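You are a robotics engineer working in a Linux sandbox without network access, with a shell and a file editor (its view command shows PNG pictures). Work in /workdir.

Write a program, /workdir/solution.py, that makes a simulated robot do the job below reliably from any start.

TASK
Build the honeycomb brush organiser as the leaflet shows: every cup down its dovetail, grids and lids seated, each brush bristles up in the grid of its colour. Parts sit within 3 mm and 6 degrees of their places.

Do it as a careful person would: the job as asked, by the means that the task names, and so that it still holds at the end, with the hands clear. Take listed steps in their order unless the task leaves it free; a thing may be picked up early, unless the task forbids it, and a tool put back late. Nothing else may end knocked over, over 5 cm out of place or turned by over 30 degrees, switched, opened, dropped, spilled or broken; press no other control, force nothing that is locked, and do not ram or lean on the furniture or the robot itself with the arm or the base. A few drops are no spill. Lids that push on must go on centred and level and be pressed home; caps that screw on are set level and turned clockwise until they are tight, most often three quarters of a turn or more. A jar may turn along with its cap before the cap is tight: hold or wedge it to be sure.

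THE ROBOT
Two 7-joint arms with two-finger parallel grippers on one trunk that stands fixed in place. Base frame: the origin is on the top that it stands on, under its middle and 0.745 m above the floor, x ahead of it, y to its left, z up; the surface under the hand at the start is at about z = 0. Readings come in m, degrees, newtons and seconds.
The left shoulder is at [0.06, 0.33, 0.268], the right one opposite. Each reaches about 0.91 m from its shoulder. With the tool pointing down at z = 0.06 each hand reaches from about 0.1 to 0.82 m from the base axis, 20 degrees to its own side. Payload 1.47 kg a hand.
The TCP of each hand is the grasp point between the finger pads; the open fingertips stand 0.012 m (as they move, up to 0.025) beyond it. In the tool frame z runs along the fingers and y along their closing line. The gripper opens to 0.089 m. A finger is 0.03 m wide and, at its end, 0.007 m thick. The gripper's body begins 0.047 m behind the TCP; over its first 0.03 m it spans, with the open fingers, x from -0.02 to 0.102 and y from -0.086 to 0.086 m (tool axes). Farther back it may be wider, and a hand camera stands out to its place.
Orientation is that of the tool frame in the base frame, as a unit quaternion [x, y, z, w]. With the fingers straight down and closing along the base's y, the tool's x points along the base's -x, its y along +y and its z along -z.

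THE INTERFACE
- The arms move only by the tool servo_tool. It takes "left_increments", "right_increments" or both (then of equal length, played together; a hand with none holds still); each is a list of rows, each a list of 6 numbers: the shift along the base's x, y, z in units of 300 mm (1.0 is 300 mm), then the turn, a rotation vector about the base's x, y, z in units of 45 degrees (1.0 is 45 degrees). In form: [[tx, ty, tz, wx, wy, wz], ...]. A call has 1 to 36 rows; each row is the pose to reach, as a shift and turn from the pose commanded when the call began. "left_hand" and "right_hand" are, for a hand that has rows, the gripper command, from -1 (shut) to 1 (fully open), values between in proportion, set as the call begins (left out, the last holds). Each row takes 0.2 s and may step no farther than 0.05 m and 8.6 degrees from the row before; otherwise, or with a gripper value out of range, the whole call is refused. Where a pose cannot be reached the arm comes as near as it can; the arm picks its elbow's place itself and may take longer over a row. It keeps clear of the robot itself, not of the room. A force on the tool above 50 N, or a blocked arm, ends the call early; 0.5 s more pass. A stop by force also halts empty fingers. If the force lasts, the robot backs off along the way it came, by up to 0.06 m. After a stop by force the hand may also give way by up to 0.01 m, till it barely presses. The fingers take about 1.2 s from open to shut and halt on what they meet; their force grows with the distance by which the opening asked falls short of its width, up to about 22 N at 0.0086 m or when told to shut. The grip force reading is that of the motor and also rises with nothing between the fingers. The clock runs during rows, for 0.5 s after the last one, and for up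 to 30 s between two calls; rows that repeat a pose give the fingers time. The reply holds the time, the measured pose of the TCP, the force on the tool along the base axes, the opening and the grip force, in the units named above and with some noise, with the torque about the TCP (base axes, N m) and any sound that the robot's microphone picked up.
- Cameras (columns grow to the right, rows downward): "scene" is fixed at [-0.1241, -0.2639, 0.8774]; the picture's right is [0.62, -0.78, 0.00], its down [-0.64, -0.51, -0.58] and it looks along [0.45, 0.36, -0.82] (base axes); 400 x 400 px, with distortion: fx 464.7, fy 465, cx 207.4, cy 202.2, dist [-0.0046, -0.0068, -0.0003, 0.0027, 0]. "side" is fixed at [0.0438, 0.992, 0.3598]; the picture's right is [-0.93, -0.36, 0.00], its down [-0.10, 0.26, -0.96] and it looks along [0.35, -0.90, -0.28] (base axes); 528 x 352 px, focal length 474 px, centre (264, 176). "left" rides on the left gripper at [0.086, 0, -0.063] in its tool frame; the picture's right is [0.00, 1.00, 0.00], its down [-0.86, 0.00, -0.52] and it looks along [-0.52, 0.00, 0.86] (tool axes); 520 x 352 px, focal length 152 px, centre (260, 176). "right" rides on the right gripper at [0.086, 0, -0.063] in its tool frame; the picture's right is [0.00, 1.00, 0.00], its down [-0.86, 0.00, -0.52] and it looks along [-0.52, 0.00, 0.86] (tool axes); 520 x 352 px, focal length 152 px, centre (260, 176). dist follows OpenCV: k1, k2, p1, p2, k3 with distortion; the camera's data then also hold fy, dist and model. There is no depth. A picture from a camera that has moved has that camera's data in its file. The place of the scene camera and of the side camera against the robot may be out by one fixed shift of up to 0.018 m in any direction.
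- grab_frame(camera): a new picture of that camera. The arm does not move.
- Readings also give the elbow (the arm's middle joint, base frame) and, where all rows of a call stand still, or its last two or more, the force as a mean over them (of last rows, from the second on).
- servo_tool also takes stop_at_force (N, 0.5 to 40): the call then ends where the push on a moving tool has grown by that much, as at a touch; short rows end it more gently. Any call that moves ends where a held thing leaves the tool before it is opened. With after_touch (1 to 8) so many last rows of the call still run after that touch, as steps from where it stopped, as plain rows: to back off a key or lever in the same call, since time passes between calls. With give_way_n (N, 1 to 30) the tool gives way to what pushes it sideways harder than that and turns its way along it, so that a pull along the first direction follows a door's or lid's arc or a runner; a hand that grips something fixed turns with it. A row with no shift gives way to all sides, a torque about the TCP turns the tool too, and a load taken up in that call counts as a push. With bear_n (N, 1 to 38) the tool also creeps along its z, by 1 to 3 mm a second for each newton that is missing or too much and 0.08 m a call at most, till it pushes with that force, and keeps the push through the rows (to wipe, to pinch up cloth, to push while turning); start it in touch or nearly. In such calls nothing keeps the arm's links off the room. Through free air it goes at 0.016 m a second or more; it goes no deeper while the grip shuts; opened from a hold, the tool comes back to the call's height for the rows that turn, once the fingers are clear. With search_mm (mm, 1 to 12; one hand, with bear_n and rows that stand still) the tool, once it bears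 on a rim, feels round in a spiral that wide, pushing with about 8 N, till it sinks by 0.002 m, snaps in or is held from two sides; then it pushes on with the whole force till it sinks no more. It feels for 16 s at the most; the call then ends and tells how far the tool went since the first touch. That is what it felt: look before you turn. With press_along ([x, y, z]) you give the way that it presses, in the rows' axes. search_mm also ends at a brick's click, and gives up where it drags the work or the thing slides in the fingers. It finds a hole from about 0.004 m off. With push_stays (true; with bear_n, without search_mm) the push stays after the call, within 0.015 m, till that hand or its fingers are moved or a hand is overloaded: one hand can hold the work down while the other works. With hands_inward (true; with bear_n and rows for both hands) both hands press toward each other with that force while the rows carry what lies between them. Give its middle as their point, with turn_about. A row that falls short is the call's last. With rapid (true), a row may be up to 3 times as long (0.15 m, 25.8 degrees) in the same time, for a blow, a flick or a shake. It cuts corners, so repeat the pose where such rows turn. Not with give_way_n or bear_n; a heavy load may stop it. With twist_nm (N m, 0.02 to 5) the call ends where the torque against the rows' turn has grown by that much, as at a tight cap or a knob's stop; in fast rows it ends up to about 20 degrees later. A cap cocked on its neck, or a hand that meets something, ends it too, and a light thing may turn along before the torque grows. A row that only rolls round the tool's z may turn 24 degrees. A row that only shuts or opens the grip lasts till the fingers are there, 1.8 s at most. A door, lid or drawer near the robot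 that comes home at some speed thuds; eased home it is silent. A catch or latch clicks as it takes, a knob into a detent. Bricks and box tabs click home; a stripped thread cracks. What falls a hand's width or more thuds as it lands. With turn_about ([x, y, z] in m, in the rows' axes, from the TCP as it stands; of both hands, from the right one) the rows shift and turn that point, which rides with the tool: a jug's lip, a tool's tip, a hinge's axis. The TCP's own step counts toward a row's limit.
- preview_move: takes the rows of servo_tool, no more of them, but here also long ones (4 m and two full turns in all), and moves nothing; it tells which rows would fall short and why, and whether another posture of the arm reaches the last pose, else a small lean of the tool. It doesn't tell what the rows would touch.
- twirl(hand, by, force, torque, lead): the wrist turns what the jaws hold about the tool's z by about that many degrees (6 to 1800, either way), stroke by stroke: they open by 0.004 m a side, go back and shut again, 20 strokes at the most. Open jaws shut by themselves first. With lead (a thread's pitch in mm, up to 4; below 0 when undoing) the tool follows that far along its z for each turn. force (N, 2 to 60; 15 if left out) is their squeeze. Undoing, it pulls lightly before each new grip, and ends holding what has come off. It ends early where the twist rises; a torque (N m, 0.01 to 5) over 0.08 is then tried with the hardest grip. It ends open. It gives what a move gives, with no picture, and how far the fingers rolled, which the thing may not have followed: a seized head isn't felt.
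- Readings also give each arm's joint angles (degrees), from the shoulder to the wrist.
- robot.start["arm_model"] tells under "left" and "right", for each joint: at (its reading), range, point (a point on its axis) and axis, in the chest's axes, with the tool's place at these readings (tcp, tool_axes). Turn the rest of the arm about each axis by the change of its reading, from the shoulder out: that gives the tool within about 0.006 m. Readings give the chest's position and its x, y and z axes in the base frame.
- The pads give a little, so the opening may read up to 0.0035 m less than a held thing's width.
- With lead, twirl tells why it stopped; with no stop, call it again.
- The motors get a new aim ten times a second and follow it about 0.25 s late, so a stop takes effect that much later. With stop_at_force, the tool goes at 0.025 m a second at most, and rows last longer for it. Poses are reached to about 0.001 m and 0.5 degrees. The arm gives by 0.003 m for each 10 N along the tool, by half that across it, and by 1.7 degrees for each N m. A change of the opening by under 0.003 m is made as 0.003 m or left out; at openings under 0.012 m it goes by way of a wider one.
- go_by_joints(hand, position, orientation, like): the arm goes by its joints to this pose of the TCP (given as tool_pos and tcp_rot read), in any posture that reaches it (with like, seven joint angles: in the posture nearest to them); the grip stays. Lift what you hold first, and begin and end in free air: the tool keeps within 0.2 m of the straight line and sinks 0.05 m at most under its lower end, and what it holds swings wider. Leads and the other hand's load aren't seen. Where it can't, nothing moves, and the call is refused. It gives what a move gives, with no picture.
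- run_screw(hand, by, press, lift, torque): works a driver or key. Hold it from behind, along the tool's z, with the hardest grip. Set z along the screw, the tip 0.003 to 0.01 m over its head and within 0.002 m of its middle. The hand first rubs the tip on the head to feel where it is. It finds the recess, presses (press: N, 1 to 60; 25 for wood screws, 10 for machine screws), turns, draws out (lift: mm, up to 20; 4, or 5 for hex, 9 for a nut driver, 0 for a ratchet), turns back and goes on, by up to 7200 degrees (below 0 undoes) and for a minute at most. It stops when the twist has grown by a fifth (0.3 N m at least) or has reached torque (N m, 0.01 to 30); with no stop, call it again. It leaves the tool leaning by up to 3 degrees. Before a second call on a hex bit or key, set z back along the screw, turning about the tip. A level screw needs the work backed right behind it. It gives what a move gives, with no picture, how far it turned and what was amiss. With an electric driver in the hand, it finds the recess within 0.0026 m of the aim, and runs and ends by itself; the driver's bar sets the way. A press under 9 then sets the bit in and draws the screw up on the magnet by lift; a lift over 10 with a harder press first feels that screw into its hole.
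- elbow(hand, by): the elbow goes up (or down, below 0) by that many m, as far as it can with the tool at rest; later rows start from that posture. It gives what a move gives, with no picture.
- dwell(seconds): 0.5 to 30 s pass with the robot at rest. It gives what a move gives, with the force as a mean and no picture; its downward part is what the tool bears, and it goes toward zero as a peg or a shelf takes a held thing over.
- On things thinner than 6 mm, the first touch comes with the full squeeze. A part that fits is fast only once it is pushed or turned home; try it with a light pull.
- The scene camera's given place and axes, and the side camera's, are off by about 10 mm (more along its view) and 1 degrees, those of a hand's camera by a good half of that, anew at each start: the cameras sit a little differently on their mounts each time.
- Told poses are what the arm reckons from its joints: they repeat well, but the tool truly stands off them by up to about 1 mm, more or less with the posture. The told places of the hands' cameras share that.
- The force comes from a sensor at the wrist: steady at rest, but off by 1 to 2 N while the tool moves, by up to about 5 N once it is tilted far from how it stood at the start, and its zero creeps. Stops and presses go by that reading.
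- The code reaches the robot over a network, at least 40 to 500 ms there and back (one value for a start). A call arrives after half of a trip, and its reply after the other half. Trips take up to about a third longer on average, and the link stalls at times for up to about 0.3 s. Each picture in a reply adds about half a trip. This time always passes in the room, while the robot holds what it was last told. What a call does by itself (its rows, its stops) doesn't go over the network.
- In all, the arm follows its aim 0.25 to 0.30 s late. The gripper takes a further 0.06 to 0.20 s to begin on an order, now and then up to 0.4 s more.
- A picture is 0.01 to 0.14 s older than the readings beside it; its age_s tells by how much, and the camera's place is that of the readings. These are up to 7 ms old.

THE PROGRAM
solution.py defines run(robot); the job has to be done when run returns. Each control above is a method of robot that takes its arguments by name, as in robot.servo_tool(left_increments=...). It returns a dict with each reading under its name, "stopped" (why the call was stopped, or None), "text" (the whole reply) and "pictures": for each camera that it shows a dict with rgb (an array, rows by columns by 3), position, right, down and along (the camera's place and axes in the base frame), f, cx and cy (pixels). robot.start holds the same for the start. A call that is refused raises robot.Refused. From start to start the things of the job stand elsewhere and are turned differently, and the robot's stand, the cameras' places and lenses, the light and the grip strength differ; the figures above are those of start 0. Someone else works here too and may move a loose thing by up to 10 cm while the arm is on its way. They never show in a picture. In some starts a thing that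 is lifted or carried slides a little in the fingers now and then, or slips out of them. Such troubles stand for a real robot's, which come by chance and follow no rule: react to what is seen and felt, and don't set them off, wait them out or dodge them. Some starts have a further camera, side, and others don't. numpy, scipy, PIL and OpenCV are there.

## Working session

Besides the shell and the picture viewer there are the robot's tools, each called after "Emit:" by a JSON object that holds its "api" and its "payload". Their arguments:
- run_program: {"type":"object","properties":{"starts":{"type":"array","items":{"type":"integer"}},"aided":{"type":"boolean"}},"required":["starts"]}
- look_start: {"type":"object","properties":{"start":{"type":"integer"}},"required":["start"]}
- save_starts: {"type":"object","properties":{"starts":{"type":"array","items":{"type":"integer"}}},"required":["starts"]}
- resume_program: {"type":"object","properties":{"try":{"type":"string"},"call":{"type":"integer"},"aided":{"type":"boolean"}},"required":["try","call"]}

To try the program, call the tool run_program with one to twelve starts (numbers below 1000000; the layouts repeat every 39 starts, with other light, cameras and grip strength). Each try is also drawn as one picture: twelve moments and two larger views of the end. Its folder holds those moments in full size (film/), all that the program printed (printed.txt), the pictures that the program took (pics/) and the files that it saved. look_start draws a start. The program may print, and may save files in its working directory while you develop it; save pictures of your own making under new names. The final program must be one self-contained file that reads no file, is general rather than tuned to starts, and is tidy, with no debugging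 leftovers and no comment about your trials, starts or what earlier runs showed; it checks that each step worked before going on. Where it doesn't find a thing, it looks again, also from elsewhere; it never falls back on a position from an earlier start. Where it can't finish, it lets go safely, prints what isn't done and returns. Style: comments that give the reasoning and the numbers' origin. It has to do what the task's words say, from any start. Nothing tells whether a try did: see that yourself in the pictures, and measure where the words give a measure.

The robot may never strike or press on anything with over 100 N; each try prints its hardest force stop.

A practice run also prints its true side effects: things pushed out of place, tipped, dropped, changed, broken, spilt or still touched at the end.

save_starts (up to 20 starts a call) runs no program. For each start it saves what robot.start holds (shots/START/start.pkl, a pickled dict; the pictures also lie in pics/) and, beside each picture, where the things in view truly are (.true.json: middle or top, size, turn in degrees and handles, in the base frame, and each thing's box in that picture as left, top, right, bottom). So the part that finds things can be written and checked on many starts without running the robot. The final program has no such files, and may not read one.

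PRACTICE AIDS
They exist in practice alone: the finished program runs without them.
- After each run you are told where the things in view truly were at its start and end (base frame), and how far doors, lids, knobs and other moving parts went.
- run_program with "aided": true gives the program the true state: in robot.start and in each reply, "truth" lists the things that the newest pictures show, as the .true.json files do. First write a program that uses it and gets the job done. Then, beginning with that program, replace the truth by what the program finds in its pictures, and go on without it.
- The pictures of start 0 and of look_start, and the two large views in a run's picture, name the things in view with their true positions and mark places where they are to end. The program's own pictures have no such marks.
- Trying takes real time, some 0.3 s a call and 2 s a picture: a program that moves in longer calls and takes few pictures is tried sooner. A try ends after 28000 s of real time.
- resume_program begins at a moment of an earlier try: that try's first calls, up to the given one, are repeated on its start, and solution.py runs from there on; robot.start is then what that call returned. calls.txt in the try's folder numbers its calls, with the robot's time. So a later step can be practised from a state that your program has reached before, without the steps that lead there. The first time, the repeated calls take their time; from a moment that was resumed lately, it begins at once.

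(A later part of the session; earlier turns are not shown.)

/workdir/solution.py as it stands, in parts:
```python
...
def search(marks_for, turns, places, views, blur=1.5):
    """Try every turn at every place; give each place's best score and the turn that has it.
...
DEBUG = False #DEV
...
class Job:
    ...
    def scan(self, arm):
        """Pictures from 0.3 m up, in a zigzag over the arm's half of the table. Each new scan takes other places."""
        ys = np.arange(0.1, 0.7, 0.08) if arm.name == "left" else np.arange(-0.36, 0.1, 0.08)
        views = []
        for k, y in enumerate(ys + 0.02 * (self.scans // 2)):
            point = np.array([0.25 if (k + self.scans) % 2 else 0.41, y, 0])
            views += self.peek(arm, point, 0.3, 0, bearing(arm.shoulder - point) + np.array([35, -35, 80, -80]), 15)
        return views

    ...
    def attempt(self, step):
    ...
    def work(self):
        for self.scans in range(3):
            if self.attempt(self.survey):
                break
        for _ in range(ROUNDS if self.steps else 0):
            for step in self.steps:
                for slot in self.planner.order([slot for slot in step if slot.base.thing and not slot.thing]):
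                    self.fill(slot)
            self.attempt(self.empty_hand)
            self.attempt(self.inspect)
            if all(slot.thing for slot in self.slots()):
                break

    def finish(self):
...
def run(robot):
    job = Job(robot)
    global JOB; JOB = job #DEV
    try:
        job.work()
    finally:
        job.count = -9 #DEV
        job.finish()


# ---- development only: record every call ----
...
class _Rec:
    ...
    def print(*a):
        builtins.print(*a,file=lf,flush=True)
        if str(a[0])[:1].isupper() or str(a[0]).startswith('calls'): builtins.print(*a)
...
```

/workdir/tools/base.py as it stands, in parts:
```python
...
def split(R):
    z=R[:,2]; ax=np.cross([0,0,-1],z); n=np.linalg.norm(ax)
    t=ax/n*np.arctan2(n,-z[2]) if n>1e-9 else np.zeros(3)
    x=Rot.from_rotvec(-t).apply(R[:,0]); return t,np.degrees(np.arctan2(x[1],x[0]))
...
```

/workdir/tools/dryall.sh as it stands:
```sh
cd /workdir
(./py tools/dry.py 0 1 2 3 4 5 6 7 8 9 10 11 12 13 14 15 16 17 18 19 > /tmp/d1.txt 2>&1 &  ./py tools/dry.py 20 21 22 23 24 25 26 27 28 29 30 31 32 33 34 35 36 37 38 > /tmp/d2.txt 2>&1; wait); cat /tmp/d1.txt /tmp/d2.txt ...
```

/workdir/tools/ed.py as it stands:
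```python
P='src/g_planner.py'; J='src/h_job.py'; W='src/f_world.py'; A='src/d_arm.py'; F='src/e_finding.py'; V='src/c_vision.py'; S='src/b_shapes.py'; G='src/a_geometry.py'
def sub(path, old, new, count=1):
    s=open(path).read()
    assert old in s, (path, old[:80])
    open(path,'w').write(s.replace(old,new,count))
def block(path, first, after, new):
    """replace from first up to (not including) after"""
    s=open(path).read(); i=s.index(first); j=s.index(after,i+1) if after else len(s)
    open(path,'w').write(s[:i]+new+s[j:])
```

```bash
cd /workdir && sed -n 400,440p runs/029_start49/log.txt | cut -c1-150 | head -42; grep -E "seated\? (tall|black grid|purple grid)" runs/029_start49/log.txt | cut -c1-170; for d in runs/029_* runs/027_*; do awk -v d=$d '/ PICK /{k=$3" "$4; n=0} / entry /{n++} /seated\?/{ if(n>2) s=s" ["k" "n"]"; n=0} END{print d,s}' $d/log.txt | sed 's/([0-9.]*//g'; done
```

```text
621 entry [-0.6  3.3  0. ] d(-0.3 3.2 -0.0|-0.2 -0.2 -0.2) [-0.4  0.2 -0.1]
622 lower 5 d(0.2 3.3 7.3|-0.1 -0.1 -0.2) [-0.5  0.3  0.4]
624 lower 10 d(0.7 3.0 7.2|-0.1 -0.1 -0.1) [-0.2  0.4  0.6]
627 entry [ 0.6 -3.3  0. ] d(0.8 -3.4 0.7|-0.1 -0.1 -0.2) [-0.3  0.3 -0.3]
628 lower 5 d(1.4 -3.6 7.1|-0.1 -0.1 -0.2) [-0.5  0.5  0.8]
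629 lower 10 d(1.4 -3.3 7.1|-0.1 -0.1 -0.2) [-0.4  0.5  0.5]
631 entry [-1.6  0.6 -0. ] d(-1.6 0.5 -0.3|0.4 0.1 0.3) [-0.2  0.2 -0.1]
632 lower 5 d(-1.2 0.1 7.3|0.4 0.1 0.3) [-0.5  0.5  0.6]
634 lower 10 d(-0.9 0.4 7.3|0.4 0.1 0.3) [-0.7  0.   1.1]
637 entry [1.3 1.1 0. ] d(1.4 1.3 0.4|-0.1 -0.1 -0.2) [-0.2  0.3 -0.3]
638 lower 5 d(1.8 1.1 7.2|-0.1 -0.1 -0.2) [-0.5  0.3  0.5]
639 lower 10 d(2.0 1.1 7.2|-0.1 -0.1 -0.2) [-0.4  0.3  0.7]
642 entry [-1.3 -1.1  0. ] d(-1.4 -1.7 -0.2|0.4 0.1 0.3) [-0.3  0.4 -0.2]
643 lower 5 d(-1.8 -1.3 6.9|0.4 0.1 0.3) [-0.2  0.1  0. ]
644 lower 10 d(-1.3 -1.6 -1.3|0.2 0.1 0.3) [-0.7 -0.9  2.2]
645 lower 12 d(-1.5 -1.4 -1.4|0.2 0.1 0.4) [-0.3 -0.9  2.6]
648 hub 0.73 63 d(-0.0 -0.3 -0.0|-0.0 -0.0 -0.2)
648 seated? purple grid 0.54 68 d(-0.2 -2.3 -0.2|1.4 1.0 2.0) home 0.53 d(-0.1 -2.6 -0.0|0.0 0.0 0.8)
648 PICK lid (0.227 -0.253 0.007 y24 t0) right grasp (0.006 0.003 0.042 y30 t15) cost 0.5 0.5 0.5  to (0.230 0.058 0.073 y109 t0)
648 travel left (0.205 0.777 0.300 y-146 t180) [-72, -2, 0, 107, 0, 75, 0] 2
655 travel right (0.235 -0.241 0.223 y-125 t165) [33, -45, 0, 153, -5, 86, -19] 2
662 sight lid 0.85 40 like 0.20 d(-1.1 0.8 -0.1|-0.3 0.9 0.2)
664 sight lid 0.76 52 like 1.00 d(-0.3 -1.6 0.9|-0.6 0.9 -0.3)
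666 down d(0.4 -0.2 -0.5|0.0 0.5 -0.0) [ 0.9 -0.1  0.3]
668 grip 0.0149 [ 1.  -0.1  0.2]
670 travel right (0.225 0.062 0.189 y-41 t165) [74, -1, 0, 125, -15, 64, -57] 1
673   free 0.63 > 0.66 33 d(-2.4 0.7 0.6|-0.0 -0.7 0.3)
673 held lid d(-1.3 0.6 -0.3|-0.2 0.2 2.0) 
673 hub 0.81 84 d(0.5 -2.0 0.0|-0.0 -0.0 -0.1)
673 base 0.73 63 d(-0.4 0.5 -0.0|0.0 0.0 0.4) 
676   free 0.63 > 0.77 32 d(-2.2 0.6 0.4|-0.1 -0.7 0.9)
676 slid
676 held lid d(-2.5 0.8 0.4|-0.1 -0.7 0.9) 
676 hub 0.79 88 d(-0.1 0.3 0.0|-0.0 -0.0 -0.1)
676 base 0.69 57 d(-0.0 -0.1 0.0|-0.0 0.0 -0.3) 
677   free 0.76 > 0.76 33 d(0.5 0.1 -0.5|-0.1 0.4 -0.2)
677 held lid d(0.3 0.2 -0.2|-0.1 0.0 -0.3) 
677 hub 0.83 87 d(0.2 0.1 0.0|-0.0 -0.0 0.0)
677 base 0.66 54 d(0.1 0.0 -0.0|-0.0 -0.0 0.4) 
681 entry [-0.  0.  0.] d(0.5 0.3 0.8|-0.0 0.2 -0.1) [ 0.5 -0.6 -0.4]
682 lower 5 d(0.8 1.2 7.4|-0.0 0.2 -0.1) [ 0.4 -0.9  0. ]
142 seated? tall 0.70 76 d(0.6 -0.1 -0.3|-0.1 0.2 0.0) home 0.69 d(0.7 -0.0 -0.0|-0.0 -0.0 -0.0)
186 seated? tall 0.76 71 d(0.0 -0.3 0.0|-0.2 0.2 -0.6) home 0.75 d(0.2 -0.2 -0.0|-0.0 0.0 -0.3)
498 seated? black grid 0.59 66 d(1.0 -0.8 -1.3|1.2 -0.5 0.0) home 0.59 d(1.4 -0.1 -0.0|-0.0 -0.0 0.1)
648 seated? purple grid 0.54 68 d(-0.2 -2.3 -0.2|1.4 1.0 2.0) home 0.53 d(-0.1 -2.6 -0.0|0.0 0.0 0.8)
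945 seated? purple grid 0.65 287 d(-0.3 0.3 0.6|0.9 0.9 3.8) home 0.63 d(-0.3 0.3 0.0|0.0 0.0 2.8)
945 seated? black grid 0.65 259 d(-0.7 0.2 -0.0|-0.8 -0.9 2.3) home 0.64 d(-0.6 0.3 -0.0|-0.0 -0.0 1.7)
945 seated? tall 0.64 130 d(-0.5 0.7 2.0|0.7 -0.5 1.2) home 0.56 d(-0.6 -0.2 0.0|0.0 -0.0 1.3)
945 seated? tall 0.53 343 d(0.3 1.8 3.1|-0.2 0.0 2.3) home 0.59 d(-0.0 1.1 0.0|0.0 -0.0 2.4)
1020 seated? purple grid 0.64 289 d(0.4 0.4 0.7|0.6 1.3 -0.3) home 0.61 d(0.3 0.3 0.0|0.0 0.0 -0.2)
1020 seated? black grid 0.61 274 d(0.7 -0.6 0.2|-1.3 -0.1 -0.1) home 0.61 d(0.8 -0.7 0.0|-0.0 0.0 0.1)
1020 seated? tall 0.64 136 d(-0.1 -0.2 2.0|0.7 0.6 0.9) home 0.52 d(-0.3 -0.7 0.0|-0.0 0.0 0.7)
1020 seated? tall 0.63 161 d(-0.1 1.2 2.4|0.0 0.1 3.2) home 0.59 d(-0.4 0.7 -0.0|0.0 -0.0 2.5)
runs/029_start104 
runs/029_start43 
runs/029_start48 
runs/029_start49  [black grid 3] [purple grid 21]
runs/029_start50 
runs/029_start53 
runs/029_start56 
runs/029_start61 
runs/029_start64 
runs/029_start65 
runs/027_start23 
runs/027_start24  [lid  8] [black grid 3]
runs/027_start26 
runs/027_start27 
runs/027_start28 
runs/027_start29  [low  4]
runs/027_start30 
runs/027_start31 
runs/027_start35 
runs/027_start37 
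runs/027_start38 
```

```bash
cd /workdir && ./build.sh && (nohup bash tools/dryall.sh > /tmp/dryall.txt 2>&1 &) ; cat build.sh; cat src/a_geometry.py; sed -n 1,196p src/b_shapes.py; sed -n '243,$p' src/b_shapes.py
```

```text
2620 solution.py
#!/bin/bash
# build.sh [final]
cd /workdir
if [ "$1" = final ]; then cat src/*.py | grep -v '#DEV$' > solution.py; else cat src/*.py tools/rec.py > solution.py; fi
python -m py_compile solution.py && wc -l solution.py
import contextlib
import copy
import functools
import itertools

import cv2
import numpy as np
from scipy import ndimage, optimize, spatial
from scipy.sparse import csgraph
from scipy.spatial.transform import Rotation

# ----------------------------------------------------------------------------
# Poses: 4 x 4 matrices, lengths in metres, angles in degrees.
# ----------------------------------------------------------------------------
UP = np.array([0.0, 0.0, 1.0])


def wrap(angle, period=360.0):
    return (angle + period / 2) % period - period / 2


def unit(vector):
    return np.asarray(vector, float) / max(np.linalg.norm(vector), 1e-12)


def heading(angle):
    return np.array([np.cos(np.radians(angle)), np.sin(np.radians(angle)), 0.0])


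def bearing(vector):
    return np.degrees(np.arctan2(vector[1], vector[0]))


def angle_between(a, b):
    return np.degrees(np.arccos(np.clip(unit(a) @ unit(b), -1, 1)))


def rotation(rotvec):
    return cv2.Rodrigues(np.radians(np.asarray(rotvec, float)))[0]


def rotvec_of(matrix):
    return Rotation.from_matrix(matrix[:3, :3]).as_rotvec(degrees=True)


def pose(place=(0, 0, 0), turn=None):
    matrix = np.eye(4)
    matrix[:3, 3] = place
    if turn is not None:
        matrix[:3, :3] = turn
    return matrix


def shift(x=0.0, y=0.0, z=0.0):
    return pose((x, y, z))


def spin(x=0.0, y=0.0, z=0.0):
    return pose(turn=rotation((x, y, z)))


def nudge(six):
    """A small motion: three shifts in millimetres, then a rotation vector."""
    return pose(np.asarray(six[:3]) / 1000, rotation(six[3:6]))


def lifted(matrix, height):
    return shift(z=height) @ matrix


def inverse(matrix):
    return np.linalg.inv(matrix)


def apply(matrix, points):
    return np.asarray(points) @ matrix[:3, :3].T + matrix[:3, 3]


def gap_between(a, b):
    """Distance and angle from one pose to another."""
    cosine = (np.trace(a[:3, :3].T @ b[:3, :3]) - 1) / 2
    return np.linalg.norm(a[:3, 3] - b[:3, 3]), np.degrees(np.arccos(np.clip(cosine, -1, 1)))


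def turn_onto(a, b):
    """The shortest rotation that takes direction a to direction b."""
    axis = np.cross(a, b)
    if np.linalg.norm(axis) < 1e-9:
        axis = np.cross(a, [0.6, 0.8, 0.0] if abs(unit(a)[2]) > 0.5 else UP)
    return rotation(unit(axis) * angle_between(a, b))


def tilt_of(matrix):
    return angle_between(matrix[:3, 2], UP)


def lies(matrix):
    return 40 < tilt_of(matrix) < 140


def yaw_of(matrix):
    """The heading of a thing's x axis once the thing is stood upright."""
    return bearing(turn_onto(matrix[:3, 2], UP) @ matrix[:3, 0])


def upright(place, yaw):
    return pose(place, rotation((0, 0, yaw)))


# ----------------------------------------------------------------------------
# Shapes. The sizes are the kit's, measured on its parts. Every part has its
# origin in the middle of its foot and z upward; a cup has its rail on +x.
# ----------------------------------------------------------------------------
FLAT = 0.0255           # half the width across flats of cup, lid, grid and hub
MOUTH = 0.023           # the same inside a cup
CUP_HEIGHT = {"tall": 0.092, "medium": 0.070, "low": 0.048}
CUP_FLOOR = 0.003
PLATE_TOP, HUB_TOP = 0.012, 0.072
SEAT_RADIUS = 0.0529    # hub axis to cup axis, in the middle of the dovetail's 1.3 mm of play
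PLUG, LID_TOP, KNOB_TOP = 0.009, 0.012, 0.027
KNOB_RADIUS = {"lid": 0.0075, "black grid": 0.006, "purple grid": 0.006}
HOLE_RING, HOLE_RADIUS = 0.0131, 0.0063
HOLE_ANGLES = (30, 150, 270)
BRUSH_LENGTH = 0.160
HANDLE, FERRULE_WIDTH = 0.0046, 0.010     # the handle's radius; what the jaws read on the ferrule
HEAD_RADIUS = {"black brush": 0.0055, "purple brush": 0.008}
BOARD_TOP, RACK_TOP = 0.008, 0.050
COLOUR = {"tall": "pink", "medium": "tan", "low": "green", "lid": "white", "black grid": "dark grey",
          "purple grid": "purple", "black brush": "black", "purple brush": "purple"}
CUPS, COVERS, BRUSHES = tuple(CUP_HEIGHT), tuple(KNOB_RADIUS), tuple(HEAD_RADIUS)


def polygon(radius, corners, first=0.0):
    return np.array([heading(first + 360 * k / corners)[:2] for k in range(corners)]) * radius


def hexagon(flat):
    return polygon(flat / np.cos(np.pi / 6), 6, 30)


def rectangle(x0, x1, y0, y1):
    return np.array([(x0, y0), (x1, y0), (x1, y1), (x0, y1)])


def turned(outline, angle):
    return np.asarray(outline) @ rotation((0, 0, angle))[:2, :2].T


def sides(outline):
    return zip(outline, np.roll(outline, -1, axis=0))


class Shape:
    """A thing as the program knows it.

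    marks:  points on its edges, each with the edge's direction and a weight
    rods:   cones about z, whose outline depends on where they are seen from
    solids: convex bodies, as planes, that hide what lies behind them
    skin:   points on its surface that the hand has to keep clear of
    paint:  for each of its colours, points that show that colour from all round
    """

    def __init__(self):
        self.marks, self.rods, self.solids, self.skin, self.paint = [], [], [], [], {}

    def line(self, a, b, count, weight=1.0):
        a, b = np.array(a, float), np.array(b, float)
        for share in (np.arange(count) + 0.75) / (count + 0.5):
            self.marks.append([*(a + (b - a) * share), *unit(b - a), weight])

    def ring(self, outline, z, count, weight=1.0):
        for a, b in sides(outline):
            self.line([*a, z], [*b, z], count, weight)

    def circle(self, radius, z, count, weight=1.0, middle=(0, 0, 0)):
        for angle in np.arange(count) * 360 / count:
            self.marks.append([*(heading(angle) * radius + middle + UP * z), *heading(angle + 90), weight])

    def posts(self, outline, z0, z1, count, weight=1.0):
        for corner in outline:
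            self.line([*corner, z0], [*corner, z1], count, weight)

    def solid(self, outline, z0, z1):
        planes = [[0, 0, 1, -z1], [0, 0, -1, z0]]
        for a, b in sides(np.asarray(outline, float)):
            normal = unit([b[1] - a[1], a[0] - b[0]])
            normal *= np.sign(normal @ (a - np.mean(outline, axis=0)))
            planes.append([*normal, 0, -normal @ a])
        self.solids.append(planes)

    def wall(self, outline, z0, z1, step=0.004):
        for a, b in sides(np.asarray(outline, float)):
            for point in np.linspace(a, b, int(np.linalg.norm(b - a) / step) + 1, endpoint=False):
                self.skin += [[*point, z] for z in np.linspace(z0, z1, int((z1 - z0) / step) + 2)]

    def done(self):
        most = max((len(planes) for planes in self.solids), default=1)
        self.solids = np.array([p + p[:1] * (most - len(p)) for p in self.solids], np.float32).reshape(-1, most, 4)
        self.solids[..., 3] += 1e-4     # shrunk a hair, so that no edge is hidden by its own body
        self.marks = np.array(self.marks, float).reshape(-1, 7)
        self.skin = np.array(self.skin, float).reshape(-1, 3)
        cloud = np.vstack([self.skin, self.marks[:, :3]])
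        self.middle = (cloud.min(axis=0) + cloud.max(axis=0)) / 2
        self.reach = np.linalg.norm(cloud - self.middle, axis=1).max()
        return self

    def edges(self, eye):
        """The marks, with those of the rods' outlines as seen from eye."""
        found = [self.marks]
        for r0, z0, r1, z1, count, weight in self.rods:
            share = ((np.arange(count) + 0.75) / (count + 0.5))[:, None]
            slope = (r1 - r0) / (z1 - z0)
            cosine = (r0 + slope * (eye[2] - z0)) / max(np.hypot(*eye[:2]), 1e-6)
            for side in (1, -1) if abs(cosine) < 0.95 else ():
                out = heading(bearing(eye) + side * np.degrees(np.arccos(cosine)))
                a, b = out * r0 + UP * z0, out * r1 + UP * z1
                found.append(np.hstack([a + (b - a) * share, np.tile([*unit(b - a), weight], (count, 1))]))
        return np.vstack(found)

    def hides(self, eye, points):
        """Which lines of sight from eye to the points pass through the body."""
        planes = self.solids.transpose(1, 0, 2)
        start = (planes[..., :3] @ eye.astype(np.float32) + planes[..., 3])[..., None]
        end = planes[..., :3] @ points.T.astype(np.float32) + planes[..., 3:]
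        with np.errstate(all="ignore"):
            crossing = start / (start - end)
        enters = np.where(start > 0, np.where(end > 0, 2, crossing), 0).max(axis=0)
        leaves = np.where((start <= 0) & (end > 0), crossing, 1).min(axis=0)
        return (enters < leaves).any(axis=0)


class Compound:
    """Shapes, each with its pose, that are fitted as one."""

    def __init__(self, parts):
        self.parts, self.middle, self.reach = parts, np.zeros(3), 0.2

    def edges(self, eye):
        found = [(shape.edges(apply(inverse(place), eye)), place) for shape, place in self.parts]
        return np.vstack([np.hstack([apply(place, marks[:, :3]), marks[:, 3:6] @ place[:3, :3].T, marks[:, 6:]])
                          for marks, place in found])

    def hides(self, eye, points):
        return np.any([shape.hides(apply(inverse(place), eye), apply(inverse(place), points))
                       for shape, place in self.parts], axis=0)


def stand_shape():
    """A round plate and a hollow hub, whose corner posts form six dovetail slots."""
    shape = Shape()
    bore, back, mouth, root = 0.0163, 0.0199, 0.0062, 0.0101
    corner = FLAT * np.tan(np.pi / 6)
    slot = np.array([(FLAT, -corner), (FLAT, -mouth), (back, -root), (back, root), (FLAT, mouth), (FLAT, corner)])
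    shape.ring(hexagon(bore), HUB_TOP, 5)
    shape.ring(hexagon(bore), PLATE_TOP, 2, 0.3)
    shape.circle(0.09, PLATE_TOP - 0.001, 48, 0.3)
    shape.solid(polygon(0.088, 6), 0, PLATE_TOP - 0.002)
    for angle in range(0, 360, 60):
        face = turned(slot, angle)
        for a, b, count in zip(face, face[1:], (2, 1, 4, 1, 2)):
            shape.line([*a, HUB_TOP], [*b, HUB_TOP], count, 1.0 if count != 2 else 0.6)
        shape.posts(face[[1, 4]], PLATE_TOP, HUB_TOP, 4, 0.6)
        shape.solid(turned(rectangle(bore, back, -0.0113, 0.0113), angle), PLATE_TOP, HUB_TOP)
        shape.solid(np.vstack([face[3:], turned(slot[1:3], angle + 60)]), PLATE_TOP, HUB_TOP)
    shape.wall(hexagon(FLAT), PLATE_TOP, HUB_TOP)
    shape.wall(hexagon(bore), HUB_TOP - 0.001, HUB_TOP)
    for radius in (0.09, 0.075, 0.06, 0.045):
        shape.wall(polygon(radius, 24), PLATE_TOP - 0.001, PLATE_TOP, 0.01)
    return shape.done()


RAIL = np.array([(FLAT, -0.0044), (0.0317, -0.0078), (0.0317, 0.0078), (FLAT, 0.0044)])
RAIL_TOP = 0.042


def add_rail(shape):
    for a, b, count in zip(RAIL, RAIL[1:], (1, 4, 1)):
        shape.line([*a, RAIL_TOP], [*b, RAIL_TOP], count)
    shape.posts(RAIL[1:3], 0.002, RAIL_TOP, 7)
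    shape.solid(RAIL, 0.002, RAIL_TOP)
    shape.wall(RAIL, 0.0, RAIL_TOP)
    return shape


def cup_shape(kind):
    """A cup's body, alike from all six sides. A 1.5 mm chamfer runs round its foot."""
    shape, height = Shape(), CUP_HEIGHT[kind]
    shape.ring(hexagon(FLAT), height, 5)
    shape.ring(hexagon(MOUTH), height, 5)
    shape.ring(hexagon(FLAT), 0.0015, 4, 0.6)
    shape.ring(hexagon(MOUTH), CUP_FLOOR, 3, 0.5)
    shape.posts(hexagon(FLAT), 0.0015, height, int(height / 0.009))
    for angle in range(0, 360, 60):
        # The walls overlap at the corners, so that no line of sight slips through a seam.
        wall = [(MOUTH, -0.0161), (FLAT, -0.0147), (FLAT, 0.0147), (MOUTH, 0.0161)]
        shape.solid(turned(wall, angle), 0.0015, height)
    shape.solid(hexagon(MOUTH + 0.001), 0, CUP_FLOOR)
    shape.wall(hexagon(FLAT), 0, height)
    for flat in (0.021, 0.014, 0.007):      # no finger is to go into it
        shape.wall(hexagon(flat), height - 0.001, height)
    shape.paint[COLOUR[kind]] = np.array([(*point, z) for point in polygon(0.014, 3) for z in (0.012, height - 0.008)])
    return shape

    """An A3 board, printed with two rows of four panels. It faces -x."""
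    shape, half, height = Shape(), 0.213, 0.305
    for y in (-half, -0.104, 0, 0.104, half):
        shape.line((0, y, 0), (0, y, 0.27), 14)
    for z in (0, 0.14, height):
        shape.line((0, -half, z), (0, half, z), 24)
    for angle in range(0, 360, 15):     # the disc of the view from above
        out, along = heading(angle), heading(angle + 90)
        shape.marks.append([0, 0.046 * out[0] - 0.155, 0.046 * out[1] + 0.064, 0, *along[:2], 1])
    shape.solid(rectangle(0, 0.02, -half, half), 0, height)
    shape.skin = [(0, y, z) for y in np.linspace(-half, half, 72) for z in np.linspace(0, height, 52)]
    return shape.done()


def prism_shape(outline, z0, z1, step=0.01):
    """A plain obstacle."""
    shape = Shape()
    shape.solid(outline, z0, z1)
    middle = np.mean(outline, axis=0)
    shape.wall(outline, z0, z1, step)
    for share in (0.7, 0.4, 0.1):
        shape.wall(middle + (outline - middle) * share, z1 - 0.001, z1, step)
    return shape.done()


SHAPES = {"stand": stand_shape(), "leaflet": leaflet_shape()}
SHAPES.update({kind: add_rail(cup_shape(kind)).done() for kind in CUPS})
SHAPES.update({kind: cover_shape(kind) for kind in COVERS})
SHAPES.update({kind: brush_shape(kind) for kind in BRUSHES})
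PLAIN_CUPS = {kind: cup_shape(kind).done() for kind in CUPS}
RAIL_ALONE = add_rail(Shape()).done()


# ----------------------------------------------------------------------------
# The gripper, in the tool frame.
# ----------------------------------------------------------------------------
FULL_OPENING = 0.089
MOUNT = pose((0.086, 0, -0.063), spin(y=-31.2)[:3, :3] @ spin(z=90)[:3, :3])    # the hand camera as told


def fingertip(gap):
    """How far the tips stand beyond the TCP: they swing on 55 mm links, from 12 mm (open) to 25 mm."""
    return np.sqrt(0.055 ** 2 - (gap / 2 - 0.009) ** 2) - 0.030


def hand_boxes(gap):
    """The hand as boxes, each [low corner, high corner]. The first four are the fingers."""
    tip, y = fingertip(gap), gap / 2
    one_side = [[(-0.015, y, tip - 0.05), (0.015, y + 0.007, tip)],                      # pad
                [(-0.009, y + 0.007, tip - 0.05), (0.009, y + 0.013, tip - 0.009)],      # its backing
                [(-0.015, y + 0.002, -0.06), (0.015, y + 0.021, tip - 0.046)],           # inner link
                [(-0.009, y + 0.013, -0.06), (0.009, y + 0.034, tip - 0.040)],           # outer link
                [(-0.009, y + 0.030, -0.10), (0.009, y + 0.050, tip - 0.054)]]
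    boxes = []
    for low, high in one_side:
        boxes += [[low, high], [(low[0], -high[1], low[2]), (high[0], -low[1], high[2])]]
    boxes += [[(-0.021, -0.05, -0.08), (0.021, 0.05, -0.047)],      # body, widening toward the wrist
              [(-0.038, -0.05, -0.25), (0.038, 0.05, -0.075)],
              [(-0.060, -0.025, -0.13), (-0.030, 0.025, -0.075)],   # box on its back
              [(0.030, -0.008, -0.125), (0.095, 0.008, -0.065)],    # camera bracket
              [(0.068, -0.020, -0.090), (0.112, 0.020, -0.045)]]    # camera
    return np.array(boxes)


def hand_shape(gap):
    """What the hand hides from its own camera, with 1 mm to spare."""
    shape = Shape()
    for low, high in hand_boxes(gap)[:12] + np.array([-0.001, 0.001])[:, None]:
        shape.solid(rectangle(low[0], high[0], low[1], high[1]), low[2], high[2])
        shape.skin += [low, high]
    return shape.done()
```

```bash
cd /workdir && ./py - <<'EOF'
from ed import *
s=open(G).read()
open(G,'w').write('''"""Builds the honeycomb brush organiser in the leaflet's order: tall, medium and low cups, lids and grids, brushes.

The hand cameras do all the seeing. Each is calibrated on the stand's hub, and things are found by laying their
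shapes over the edges in its pictures. A held part and its place are measured in the same picture, the part is
lowered by touch, and its seat is checked in a new picture. A part that has been moved or has slipped is looked
for again; one that lies on its side is first set up on a free spot of the table.
"""
'''+s)
sub(J,'''ys + 0.02 * (self.scans // 2)''','''ys + 0.02 * (self.scans // 2 % 4)''')
sub(J,'''        for self.scans in range(3):
            if self.attempt(self.survey):
                break
''','''        while not self.attempt(self.survey) and self.scans < 2:
            self.scans += 1
''')
sub(J,'''        job.work()
    finally:
        job.count = -9 #DEV
        job.finish()''','''        job.work()
    except Exception as error:      # whatever it is, the hands have to let go and get clear
        print("The work broke off: %r." % error)
        print("CRASH", _tb.format_exc()) #DEV
    job.count = -9 #DEV
    job.finish()''')
EOF
./build.sh final; awk 'length>130{print FILENAME":"FNR": "length}' solution.py; python -m pyflakes solution.py 2>&1 | head; ./py - <<'EOF'
import ast,re,collections
src=open('/workdir/solution.py').read(); t=ast.parse(src)
names=[n.name for n in ast.walk(t) if isinstance(n,(ast.FunctionDef,ast.ClassDef))]+[x.id for n in t.body if isinstance(n,ast.Assign) for tg in n.targets for x in ast.walk(tg) if isinstance(x,ast.Name)]
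print('unused',[n for n in names if len(re.findall(r'\b'+n+r'\b',src))<2 and not n.startswith('__')])
attrs={n.attr for n in ast.walk(t) if isinstance(n,ast.Attribute) and isinstance(n.ctx,ast.Store)}
print('attrs never read',[a for a in attrs if not any(isinstance(n,ast.Attribute) and n.attr==a and isinstance(n.ctx,ast.Load) for n in ast.walk(t))])
for f in ast.walk(t):
    if isinstance(f,ast.FunctionDef):
        st={n.id for n in ast.walk(f) if isinstance(n,ast.Name) and isinstance(n.ctx,ast.Store)}|{a.arg for a in f.args.args}
        ld={n.id for n in ast.walk(f) if isinstance(n,ast.Name) and isinstance(n.ctx,ast.Load)}
        u=st-ld-{'_','self'}
        if u: print(f.name,u)
print(collections.Counter(len(l)//10*10 for l in src.split('\n') if len(l)>119))
print([l for l in src.split('\n') if re.search(r'\b(log|show|diff|truly|DEBUG|DEV)\(',l)])
EOF
cat /tmp/dryall.txt; wc -l /tmp/d1.txt /tmp/d2.txt
```

```text
2526 solution.py
solution.py:1405: 133
solution.py:1412: 135
solution.py:1756: 131
solution.py:1807: 132
solution.py:1886: 139
solution.py:1918: 135
solution.py:2039: 136
python3.13: No module named pyflakes
unused ['run']
attrs never read ['force']
search {'row'}
brush_grasps {'kind'}
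fetch {'end'}
Counter({120: 52, 130: 9})
['            red, green, blue = cv2.split(np.log(cv2.GaussianBlur(self.rgb / white, (0, 0), 0.7) + 0.03))']
  1 /tmp/d1.txt
  1 /tmp/d2.txt
  2 total
```

```bash
cd /workdir; cat /tmp/dryall.txt 2>/dev/null | head -60; wc -l /tmp/d1.txt /tmp/d2.txt; ps aux | grep -E "dry|python" | grep -v grep | head; cat build.sh; cat tools/dryall.sh
```

```text
   7 /tmp/d1.txt
   6 /tmp/d2.txt
  13 total
agent    16180  0.0  0.1   5260  4176 ?        S    03:35   0:00 bash tools/dryall.sh
agent    16184  0.0  0.0   5260  1932 ?        S    03:35   0:00 bash tools/dryall.sh
#!/bin/bash
# build.sh [final]
cd /workdir
if [ "$1" = final ]; then cat src/*.py | grep -v '#DEV$' > solution.py; else cat src/*.py tools/rec.py > solution.py; fi
python -m py_compile solution.py && wc -l solution.py
cd /workdir
(./py tools/dry.py 0 1 2 3 4 5 6 7 8 9 10 11 12 13 14 15 16 17 18 19 > /tmp/d1.txt 2>&1 &  ./py tools/dry.py 20 21 22 23 24 25 26 27 28 29 30 31 32 33 34 35 36 37 38 > /tmp/d2.txt 2>&1; wait); cat /tmp/d1.txt /tmp/d2.txt | awk '{s=$1" "$3" "$5; n=0; for(i=6;i<=NF;i++){ if($i ~ /NO|F|f/ || $i ~ /:[1-9]/) {s=s" "$i; n++}}; if(n) print s}' | cut -c1-200
```

```bash
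cd /workdir; grep -n "force" src/d_arm.py | head -40; grep -n "end" src/h_job.py | head -40; awk 'length>130 {print FILENAME": "FNR": "length}' src/*.py
```

```text
47:        self.force = np.array(reply[self.name + "_wrist_force"])
139:    def probe(self, goal, force, speed=0.025, **options):
140:        """Go straight until the push has grown by force. Gives the distance left to go."""
142:        if self.servo(self.line(goal, speed), stop_at_force=force, **options) and not options:
90:        places.append((lifted(place, -apply(place, thing.shape.skin)[:, 2].min()), cost))
131:                self.planner.bumps.append(arm.links(arm.joints)[2][-1])
140:            self.planner.refused.append(station)
285:        for end in (0, 180) if lies(cup.pose) else ():
286:            sides = bearing(cup.pose[:3, 2]) % 180 + end + np.array([0, 20, -20, 40, -40])
288:            log("ends", show(cup.pose), cup.votes.round().astype(int).tolist()) #DEV
344:            self.planner.refused.append(station)
353:            self.planner.blocked.append(thing.pose @ grasp.tool)
400:        self.planner.blocked.append(station.tool)   # if the part is still there, this way is of no use
418:        thing.rested.append(place)
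455:            self.planner.refused.append(station)
592:        thing, grasp, station, _, end = way
593:        log("PICK", thing.kind, show(thing.pose), station.arm.name, "grasp", show(grasp.tool @ spin(x=180)), "cost %.1f %.1f %.1f" % (grasp.cost, station.cost, end.cost), "F" * int(station.joints[5] < 0), "to", show(end.tool @ inverse(grasp.tool))) #DEV
659:                    self.doubtful.append(slot)      # it carries others, which sit well
src/e_finding.py: 306: 164
src/e_finding.py: 309: 157
src/f_world.py: 8: 135
src/f_world.py: 108: 254
src/f_world.py: 180: 133
src/f_world.py: 187: 135
src/g_planner.py: 329: 131
src/g_planner.py: 380: 132
src/h_job.py: 36: 139
src/h_job.py: 68: 135
src/h_job.py: 190: 136
src/h_job.py: 244: 212
src/h_job.py: 270: 160
src/h_job.py: 544: 233
src/h_job.py: 593: 253
```

```bash
cd /workdir; cat /tmp/d1.txt /tmp/d2.txt | cut -c1-260; grep -n "\.force\b" src/*.py tools/*.py; for spec in f_world:8 f_world:180 f_world:187 g_planner:329 g_planner:380 h_job:36 h_job:68 h_job:190; do f=${spec%:*}; n=${spec#*:}; echo "== $spec"; sed -n "$((n-2)),$((n+2))p" src/$f.py; done; sed -n 575,625p src/h_job.py
```

```text
0 cpu 22 travel 75s taL:0.0/0.0/0.0 [2] taL:0.8/0.2/0.1 [2] meL:0.0/0.0/0.7 meL:0.2/0.0/0.3 loL:0.3/0.4/1.0 [2] [2] loL:0.3/0.0/0.6^ liL:0.0/0.0/0.9 liL:0.0/0.0/0.6 liL:0.0/0.0/0.4 puL:0.0/0.4/0.3 blL:0.0/0.0/0.3 liL:0.0/0.0/0.3 puL:0.0/0.0/0.0 [2] blL:0.0/0.0
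1 cpu 25 travel 69s taL:0.0/0.0/0.0 taL:0.5/0.6/0.9 meL:0.0/0.0/0.3 meL:0.2/0.1/0.3 loL:0.3/0.0/0.5 loL:0.3/0.0/0.6^ liL:0.0/0.0/0.5 liL:0.0/0.0/0.4 puL:0.0/0.4/0.3 blL:0.0/0.0/0.3 liL:0.0/0.0/0.3 liL:0.0/0.0/0.3 blL:0.0/0.0/0.1 puL:0.7/0.0/0.3 puL:0.0/0.0/0.1
2 cpu 30 travel 76s taL:0.0/0.0/0.2 taL:0.0/0.4/0.3 meL:0.3/0.0/1.0^ meL:0.0/0.4/0.3 [3] [2] loL:0.2/0.6/0.8Ff [3] [2] loL:0.3/0.0/0.9^ liL:0.5/0.0/0.5 liL:0.0/0.0/1.0 liL:0.0/0.0/0.7 puL:0.0/0.0/0.3 blL:0.0/0.0/0.3 liL:0.0/0.0/0.3 puL:0.0/0.0/0.1 [2] blL:0.0/
3 cpu 23 travel 64s taL:0.0/0.2/0.0 taL:0.0/0.0/0.3 meL:0.0/0.0/0.3 meL:0.3/0.0/0.3 loL:0.3/0.0/0.3 loL:0.3/0.0/0.5^ puL:0.0/0.4/0.3 blL:0.0/0.2/0.3 liL:0.0/0.0/0.3 liL:0.0/0.1/0.3 liL:0.0/0.0/0.3 liL:0.0/0.0/0.3 puL:0.0/0.0/0.1 [2] [3] blL:0.7/0.0/0.3 [2] puL
4 cpu 42 travel 86s taL:0.2/0.1/0.3 [2] taL:0.5/0.2/1.1Ff [3] [4] meL:0.0/0.6/0.5Ff [3] meL:0.3/1.1/0.6 [2] loL:0.8/0.0/0.6 [4] [2] loL:0.3/0.0/1.6^ liL:0.5/0.0/1.0 liL:0.5/0.0/0.8 liL:0.0/0.0/1.1 blL:0.0/0.0/1.0 liL:0.0/0.0/0.6 puL:0.0/0.4/0.5 puL:0.0/0.0/0.0
5 cpu 21 travel 56s taL:0.0/0.0/0.0 taL:0.3/0.0/0.3 meL:0.0/0.0/0.4 meL:0.0/0.8/0.3 loL:0.3/0.0/0.5 loL:0.3/0.0/0.5^ liL:0.0/0.0/0.5 puL:0.0/0.4/0.3 blL:0.0/0.2/0.3 liL:0.0/0.0/0.3 liL:0.0/0.0/0.3 liL:0.0/0.0/0.3 blL:0.0/0.0/0.1 [2] puL:0.0/0.0/0.5 blL:0.0/0.0
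6 cpu 24 travel 62s taL:0.0/0.0/0.0 taL:0.6/0.6/0.5^ meL:0.0/0.0/0.3 meL:0.0/0.4/0.3 loL:0.3/0.4/0.7 loL:0.3/0.0/0.5^ liL:0.0/0.0/0.6 puL:0.0/0.4/0.3 blL:0.0/0.2/0.3 liL:0.0/0.0/0.3 liL:0.0/0.0/0.3 liL:0.0/0.0/0.3 blL:0.0/0.0/0.1 [2] puL:0.0/0.0/0.5 [2] blL:0.
20 cpu 29 travel 74s taL:0.0/0.0/0.0 taL:0.0/0.8/0.3 meL:0.0/0.0/0.6 meL:0.0/0.1/0.3 [3] [4] loL:0.5/0.6/0.5Ff [3] [2] loL:0.3/0.0/1.2^ liL:0.0/0.0/1.4 liL:0.0/0.0/1.0 liL:0.0/0.0/0.5 puL:0.0/0.5/0.3 blL:0.0/0.0/0.3 liL:0.0/0.0/0.3 blL:0.0/0.0/0.1 puL:0.7/0.0/
21 cpu 28 travel 74s taL:0.0/0.0/0.0 taL:0.0/0.6/0.3 meL:0.0/0.0/0.9 meL:0.0/0.2/0.3 [3] [2] loL:0.2/0.6/1.3Ff [2] [2] loL:0.3/0.0/1.1^ liL:0.5/0.0/0.6 liL:0.0/0.0/0.9 liL:0.0/0.0/0.8 puL:0.0/0.4/0.3 blL:0.0/0.4/0.3 liL:0.0/0.0/0.3 blL:0.0/0.0/0.2 [2] puL:0.0/
22 cpu 24 travel 67s taL:0.0/0.0/0.0 taL:0.0/0.0/0.3 meL:0.0/0.0/0.3 meL:0.3/0.0/0.3 loL:0.3/0.0/0.5 loL:0.3/0.0/0.5^ liL:0.0/0.0/0.4 puL:0.0/0.0/0.3 blL:0.0/0.0/0.3 liL:0.0/0.0/0.3 liL:0.0/0.0/0.3 liL:0.0/0.0/0.3 blL:0.0/0.0/0.1 [2] puL:0.0/0.0/0.5 [2] blL:0.
23 cpu 38 travel 87s taL:0.0/0.0/0.2 taL:0.0/0.6/0.3 [3] [4] meL:0.0/0.6/0.8Ff [2] meL:0.0/0.3/0.3 [2] [3] loL:0.2/0.6/0.8Ff [3] [2] loL:0.3/0.0/1.0^ liL:0.5/0.0/0.6 liL:0.0/0.0/1.1 liL:0.0/0.0/0.8 blL:0.0/0.2/0.4 puL:0.0/0.4/0.3 liL:0.0/0.0/0.3 puL:0.0/0.0/0.
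24 cpu 34 travel 66s taL:0.3/0.0/0.1 taL:0.0/0.0/0.3 meL:0.0/0.0/1.1 meL:0.0/0.0/0.9 [2] [2] loL:0.3/0.6/0.8Ff [2] loL:0.8/0.0/1.7^ liL:0.5/0.0/1.0 liL:0.5/0.0/0.8 liL:0.0/0.0/0.9 liL:0.0/0.0/0.8 puL:0.0/0.4/0.3 blL:0.0/0.2/0.3 blL:0.0/0.0/0.7 puL:0.0/0.0/0.4 
25 cpu 24 travel 63s taL:0.0/0.0/0.0 taL:0.5/0.5/0.9 meL:0.0/0.6/0.7 meL:0.0/0.0/0.3 loL:0.6/0.0/1.1^ [2] loL:0.3/0.0/0.9^ liL:0.0/0.0/1.1 liL:0.0/0.0/0.7 liL:0.0/0.0/0.6 puL:0.0/0.4/0.3 blL:0.0/0.0/0.3 liL:0.0/0.0/0.3 blL:0.0/0.0/0.1 puL:0.0/0.0/0.0 [2] blL:0
src/d_arm.py:47:        self.force = np.array(reply[self.name + "_wrist_force"])
src/h_job.py:351:        log("down", diff(thing.pose @ grasp.tool, arm.tool), arm.force) #DEV
src/h_job.py:357:        log("grip %.4f" % arm.gap, arm.force) #DEV
src/h_job.py:469:            log("entry", np.round(aside * 1000, 1), diff(over(entry), arm.tool), arm.force) #DEV
src/h_job.py:498:            log("lower", force, diff(seat, arm.tool), arm.force) #DEV
src/h_job.py:522:            log("lower", touch, diff(seat, arm.tool), arm.force) #DEV
tools/sol017.py:712:        self.force = np.array(reply[self.name + "_wrist_force"])
tools/sol017.py:1802:        log("down", diff(thing.pose @ grasp.tool, arm.tool), arm.force) #DEV
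tools/sol017.py:1807:        log("grip %.4f" % arm.gap, arm.force) #DEV
tools/sol017.py:1893:            log("entry", side, diff(over(entry), arm.tool), arm.force) #DEV
tools/sol017.py:1916:            log("lower", force, diff(seat, arm.tool), arm.force) #DEV
== f_world:8
DEBUG = False #DEV
def log(*a): print("%.0f" % getattr(globals().get("DEV"), "t", 0), *a) #DEV
def diff(a, b): return "d(%.1f %.1f %.1f|%.1f %.1f %.1f)" % (*((b[:3, 3] - a[:3, 3]) * 1000), *rotvec_of(b[:3, :3] @ a[:3, :3].T)) #DEV
def truly(thing): return DEV.truly(thing) if hasattr(globals().get("DEV"), "f") else "" #DEV
def show(a): return "(%.3f %.3f %.3f y%.0f t%.0f)" % (*a[:3, 3], yaw_of(a), tilt_of(a)) #DEV
== f_world:180
        for patch in np.flatnonzero(np.bincount(patches, minlength=count) > 600):     # a fifth of a board
            middle, size, yaw = cv2.minAreaRect(np.float32(wood[patches == patch, :2]))
            covered |= np.all(np.abs(apply(inverse(upright((*middle, 0), yaw)), places)[:, :2]) < np.array(size) / 2 + 0.002, axis=1)
        self.boards = places[covered & (colour_share(views, places[:, None], "white") < 0.7)] - UP * 0.002

== f_world:187
        counts = spatial.cKDTree(self.bare).query_ball_point(self.bare, 0.04, return_length=True)
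        x, y, _ = self.bare.T
        spots = self.bare[(counts >= 0.9 * np.pi * 4 ** 2) & (np.abs(x - 0.33) < 0.15) & (np.hypot(x - 0.06, np.abs(y) - 0.33) > 0.25)]
        cloud = np.vstack([thing.skin for thing in self.things if thing not in but])
        room = spatial.cKDTree(cloud[:, :2]).query(spots[:, :2])[0]
== g_planner:329
                    continue
                path = [tool, pose(push / 2) @ tool, pose(push) @ tool, lifted(tool, 0.03), self.above(tool, 0, others)]
                if all(others.round_hand(step, 0, 0.003) > 0.002 for step in path) and alone.round_hand(path[3], 0, 0.003) > 0.002:
                    stations = filter(None, (self.reach(arm, path, 0, others) for arm in self.arms))
                    found += [(at.cost + 10 * rise + abs(lean) / 100 - 50 * rooms[4], at, push) for at in stations]
== g_planner:380
        if is_clear(arm.joints, joints):
            return legs(arm.joints, joints)
        stops = [stop for stop in detours(arm, goal, joints) if arm.allows(stop) and abs(stop[5]) > 9 and all(slack(stop) > needed)]
        stops = np.array([arm.joints, joints, *stops])
        # Take the shortest chain of stops, and strike out its first swing that is not clear, until all are.
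== h_job:36
            way, steps = outward, [(0, 0), (-1.8, 0), (0, 1.8), (0, -1.8)]
        elif self.kind in COVERS:   # a plug finds its way from 1.2 mm off; a picture errs most along the line of sight
            way, steps = ahead, [(0, 0), (-1.7, 0), (1.7, 0), (-3.4, 0), (3.4, 0), *itertools.product((-0.9, 0.9, -2.6, 2.6), (-1.5, 1.5))]
        else:                       # a hole takes a tip from 3.3 mm off; after a first miss, the tip is measured again
            way, steps = ahead, [(0, 0), (3.5, 0), (-3.5, 0), (0, 3.5), (0, -3.5)][:5 if misses else 1]
== h_job:68
    cups = {angle: Slot(kind, root, spin(z=angle) @ shift(SEAT_RADIUS, 0, PLATE_TOP) @ spin(z=180), 360)
            for kind, angles in (("tall", (60, 120)), ("medium", (0, 180)), ("low", (240, 300))) for angle in angles}
    covers = [Slot(kind, cups[angle], shift(z=CUP_HEIGHT[cups[angle].kind] - PLUG) @ spin(z=180 - angle), 60 if kind == "lid" else 120)
              for kind, angle in (("lid", 240), ("lid", 300), ("lid", 0), ("lid", 180), ("black grid", 120), ("purple grid", 60))]
    floor = CUP_FLOOR + PLUG - CUP_HEIGHT["tall"]
== h_job:190
        """Take the hub from four sides and slants, and fit the camera's place on the hand to that."""
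        outward = bearing(middle - arm.shoulder)
        for side, pitch, back, height in ((120, 10, 0.02, 0.29), (40, -25, 0.07, 0.23), (-40, 0, 0.05, 0.275), (-120, -25, 0.09, 0.23)):
            side *= 1 if arm.name == "left" else -1
            # Where the robot itself is in the way, the view is turned a little or taken from farther out.
            raise Setback("no %s is in sight" % slot.kind)
        for cup in parts if slot.kind in CUPS else ():
            self.study(cup)
        way = self.planner.transfer([part for part in parts if set(blockers) <= {part}], slot.targets(), self.busy)
        for thing in blockers + parts:
            way = way or self.way_to_rest(thing, slot)
        for thing in [] if way else blockers + parts:
            push = (lies(thing.pose) or thing.kind not in BRUSHES) and self.planner.shove(thing)
            if push:
                log("SHOVE", thing.kind, show(thing.pose), show(push[0].tool), push[1]) #DEV
                self.shove(thing, *push)
        for thing in self.world.loose(*CUPS, *COVERS):      # a neighbour may be what leaves no room
            if thing not in parts and min(np.linalg.norm(thing.middle - part.middle) for part in parts) < 0.1:
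                way = way or self.way_to_rest(thing, slot)
        if not way:
            self.search_near(parts[0].middle)
            raise Setback("no grasp fits a %s" % slot.kind)
        thing, grasp, station, _, end = way
        log("PICK", thing.kind, show(thing.pose), station.arm.name, "grasp", show(grasp.tool @ spin(x=180)), "cost %.1f %.1f %.1f" % (grasp.cost, station.cost, end.cost), "F" * int(station.joints[5] < 0), "to", show(end.tool @ inverse(grasp.tool))) #DEV
        self.pick(thing, grasp, station)

    def deliver(self, slot, misses):
        """Fit the held part. Where that is not on, or has failed again and again, put it down to take it anew."""
        arm = self.busy
        patience = 1 if arm.held.in_doubt else 4    # a cup whose rail was hidden may be turned wrongly
        way = (arm.held.kind == slot.kind and misses < patience and not self.in_the_way(slot)
               and self.planner.transfer([arm.held], slot.targets(), arm))
        if way:
            self.insert(slot, way[3], way[4], misses)
        else:
            self.put_down(arm, slot)

    def recover(self):
        """After a setback: learn whether the hand still holds its part, and lift it clear."""
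        arm = self.busy
        if arm.held:
            arm.set_gap(0)
            if arm.gap < 0.004:
                self.world.things.remove(arm.held)
                self.lost_at, arm.held = arm.tool[:3, 3], None
                print("The part has slipped out of the fingers.")
        self.rise(arm)

    def attempt(self, step):
        try:
            step()
            return True
        except (Setback, ValueError) as setback:    # a fit that has nothing to go by fails with the latter
            print("Setback: %s." % setback)
            if isinstance(setback, ValueError): print("CRASH", _tb.format_exc()) #DEV
            self.count = getattr(self, "count", 0) + 1 #DEV
```

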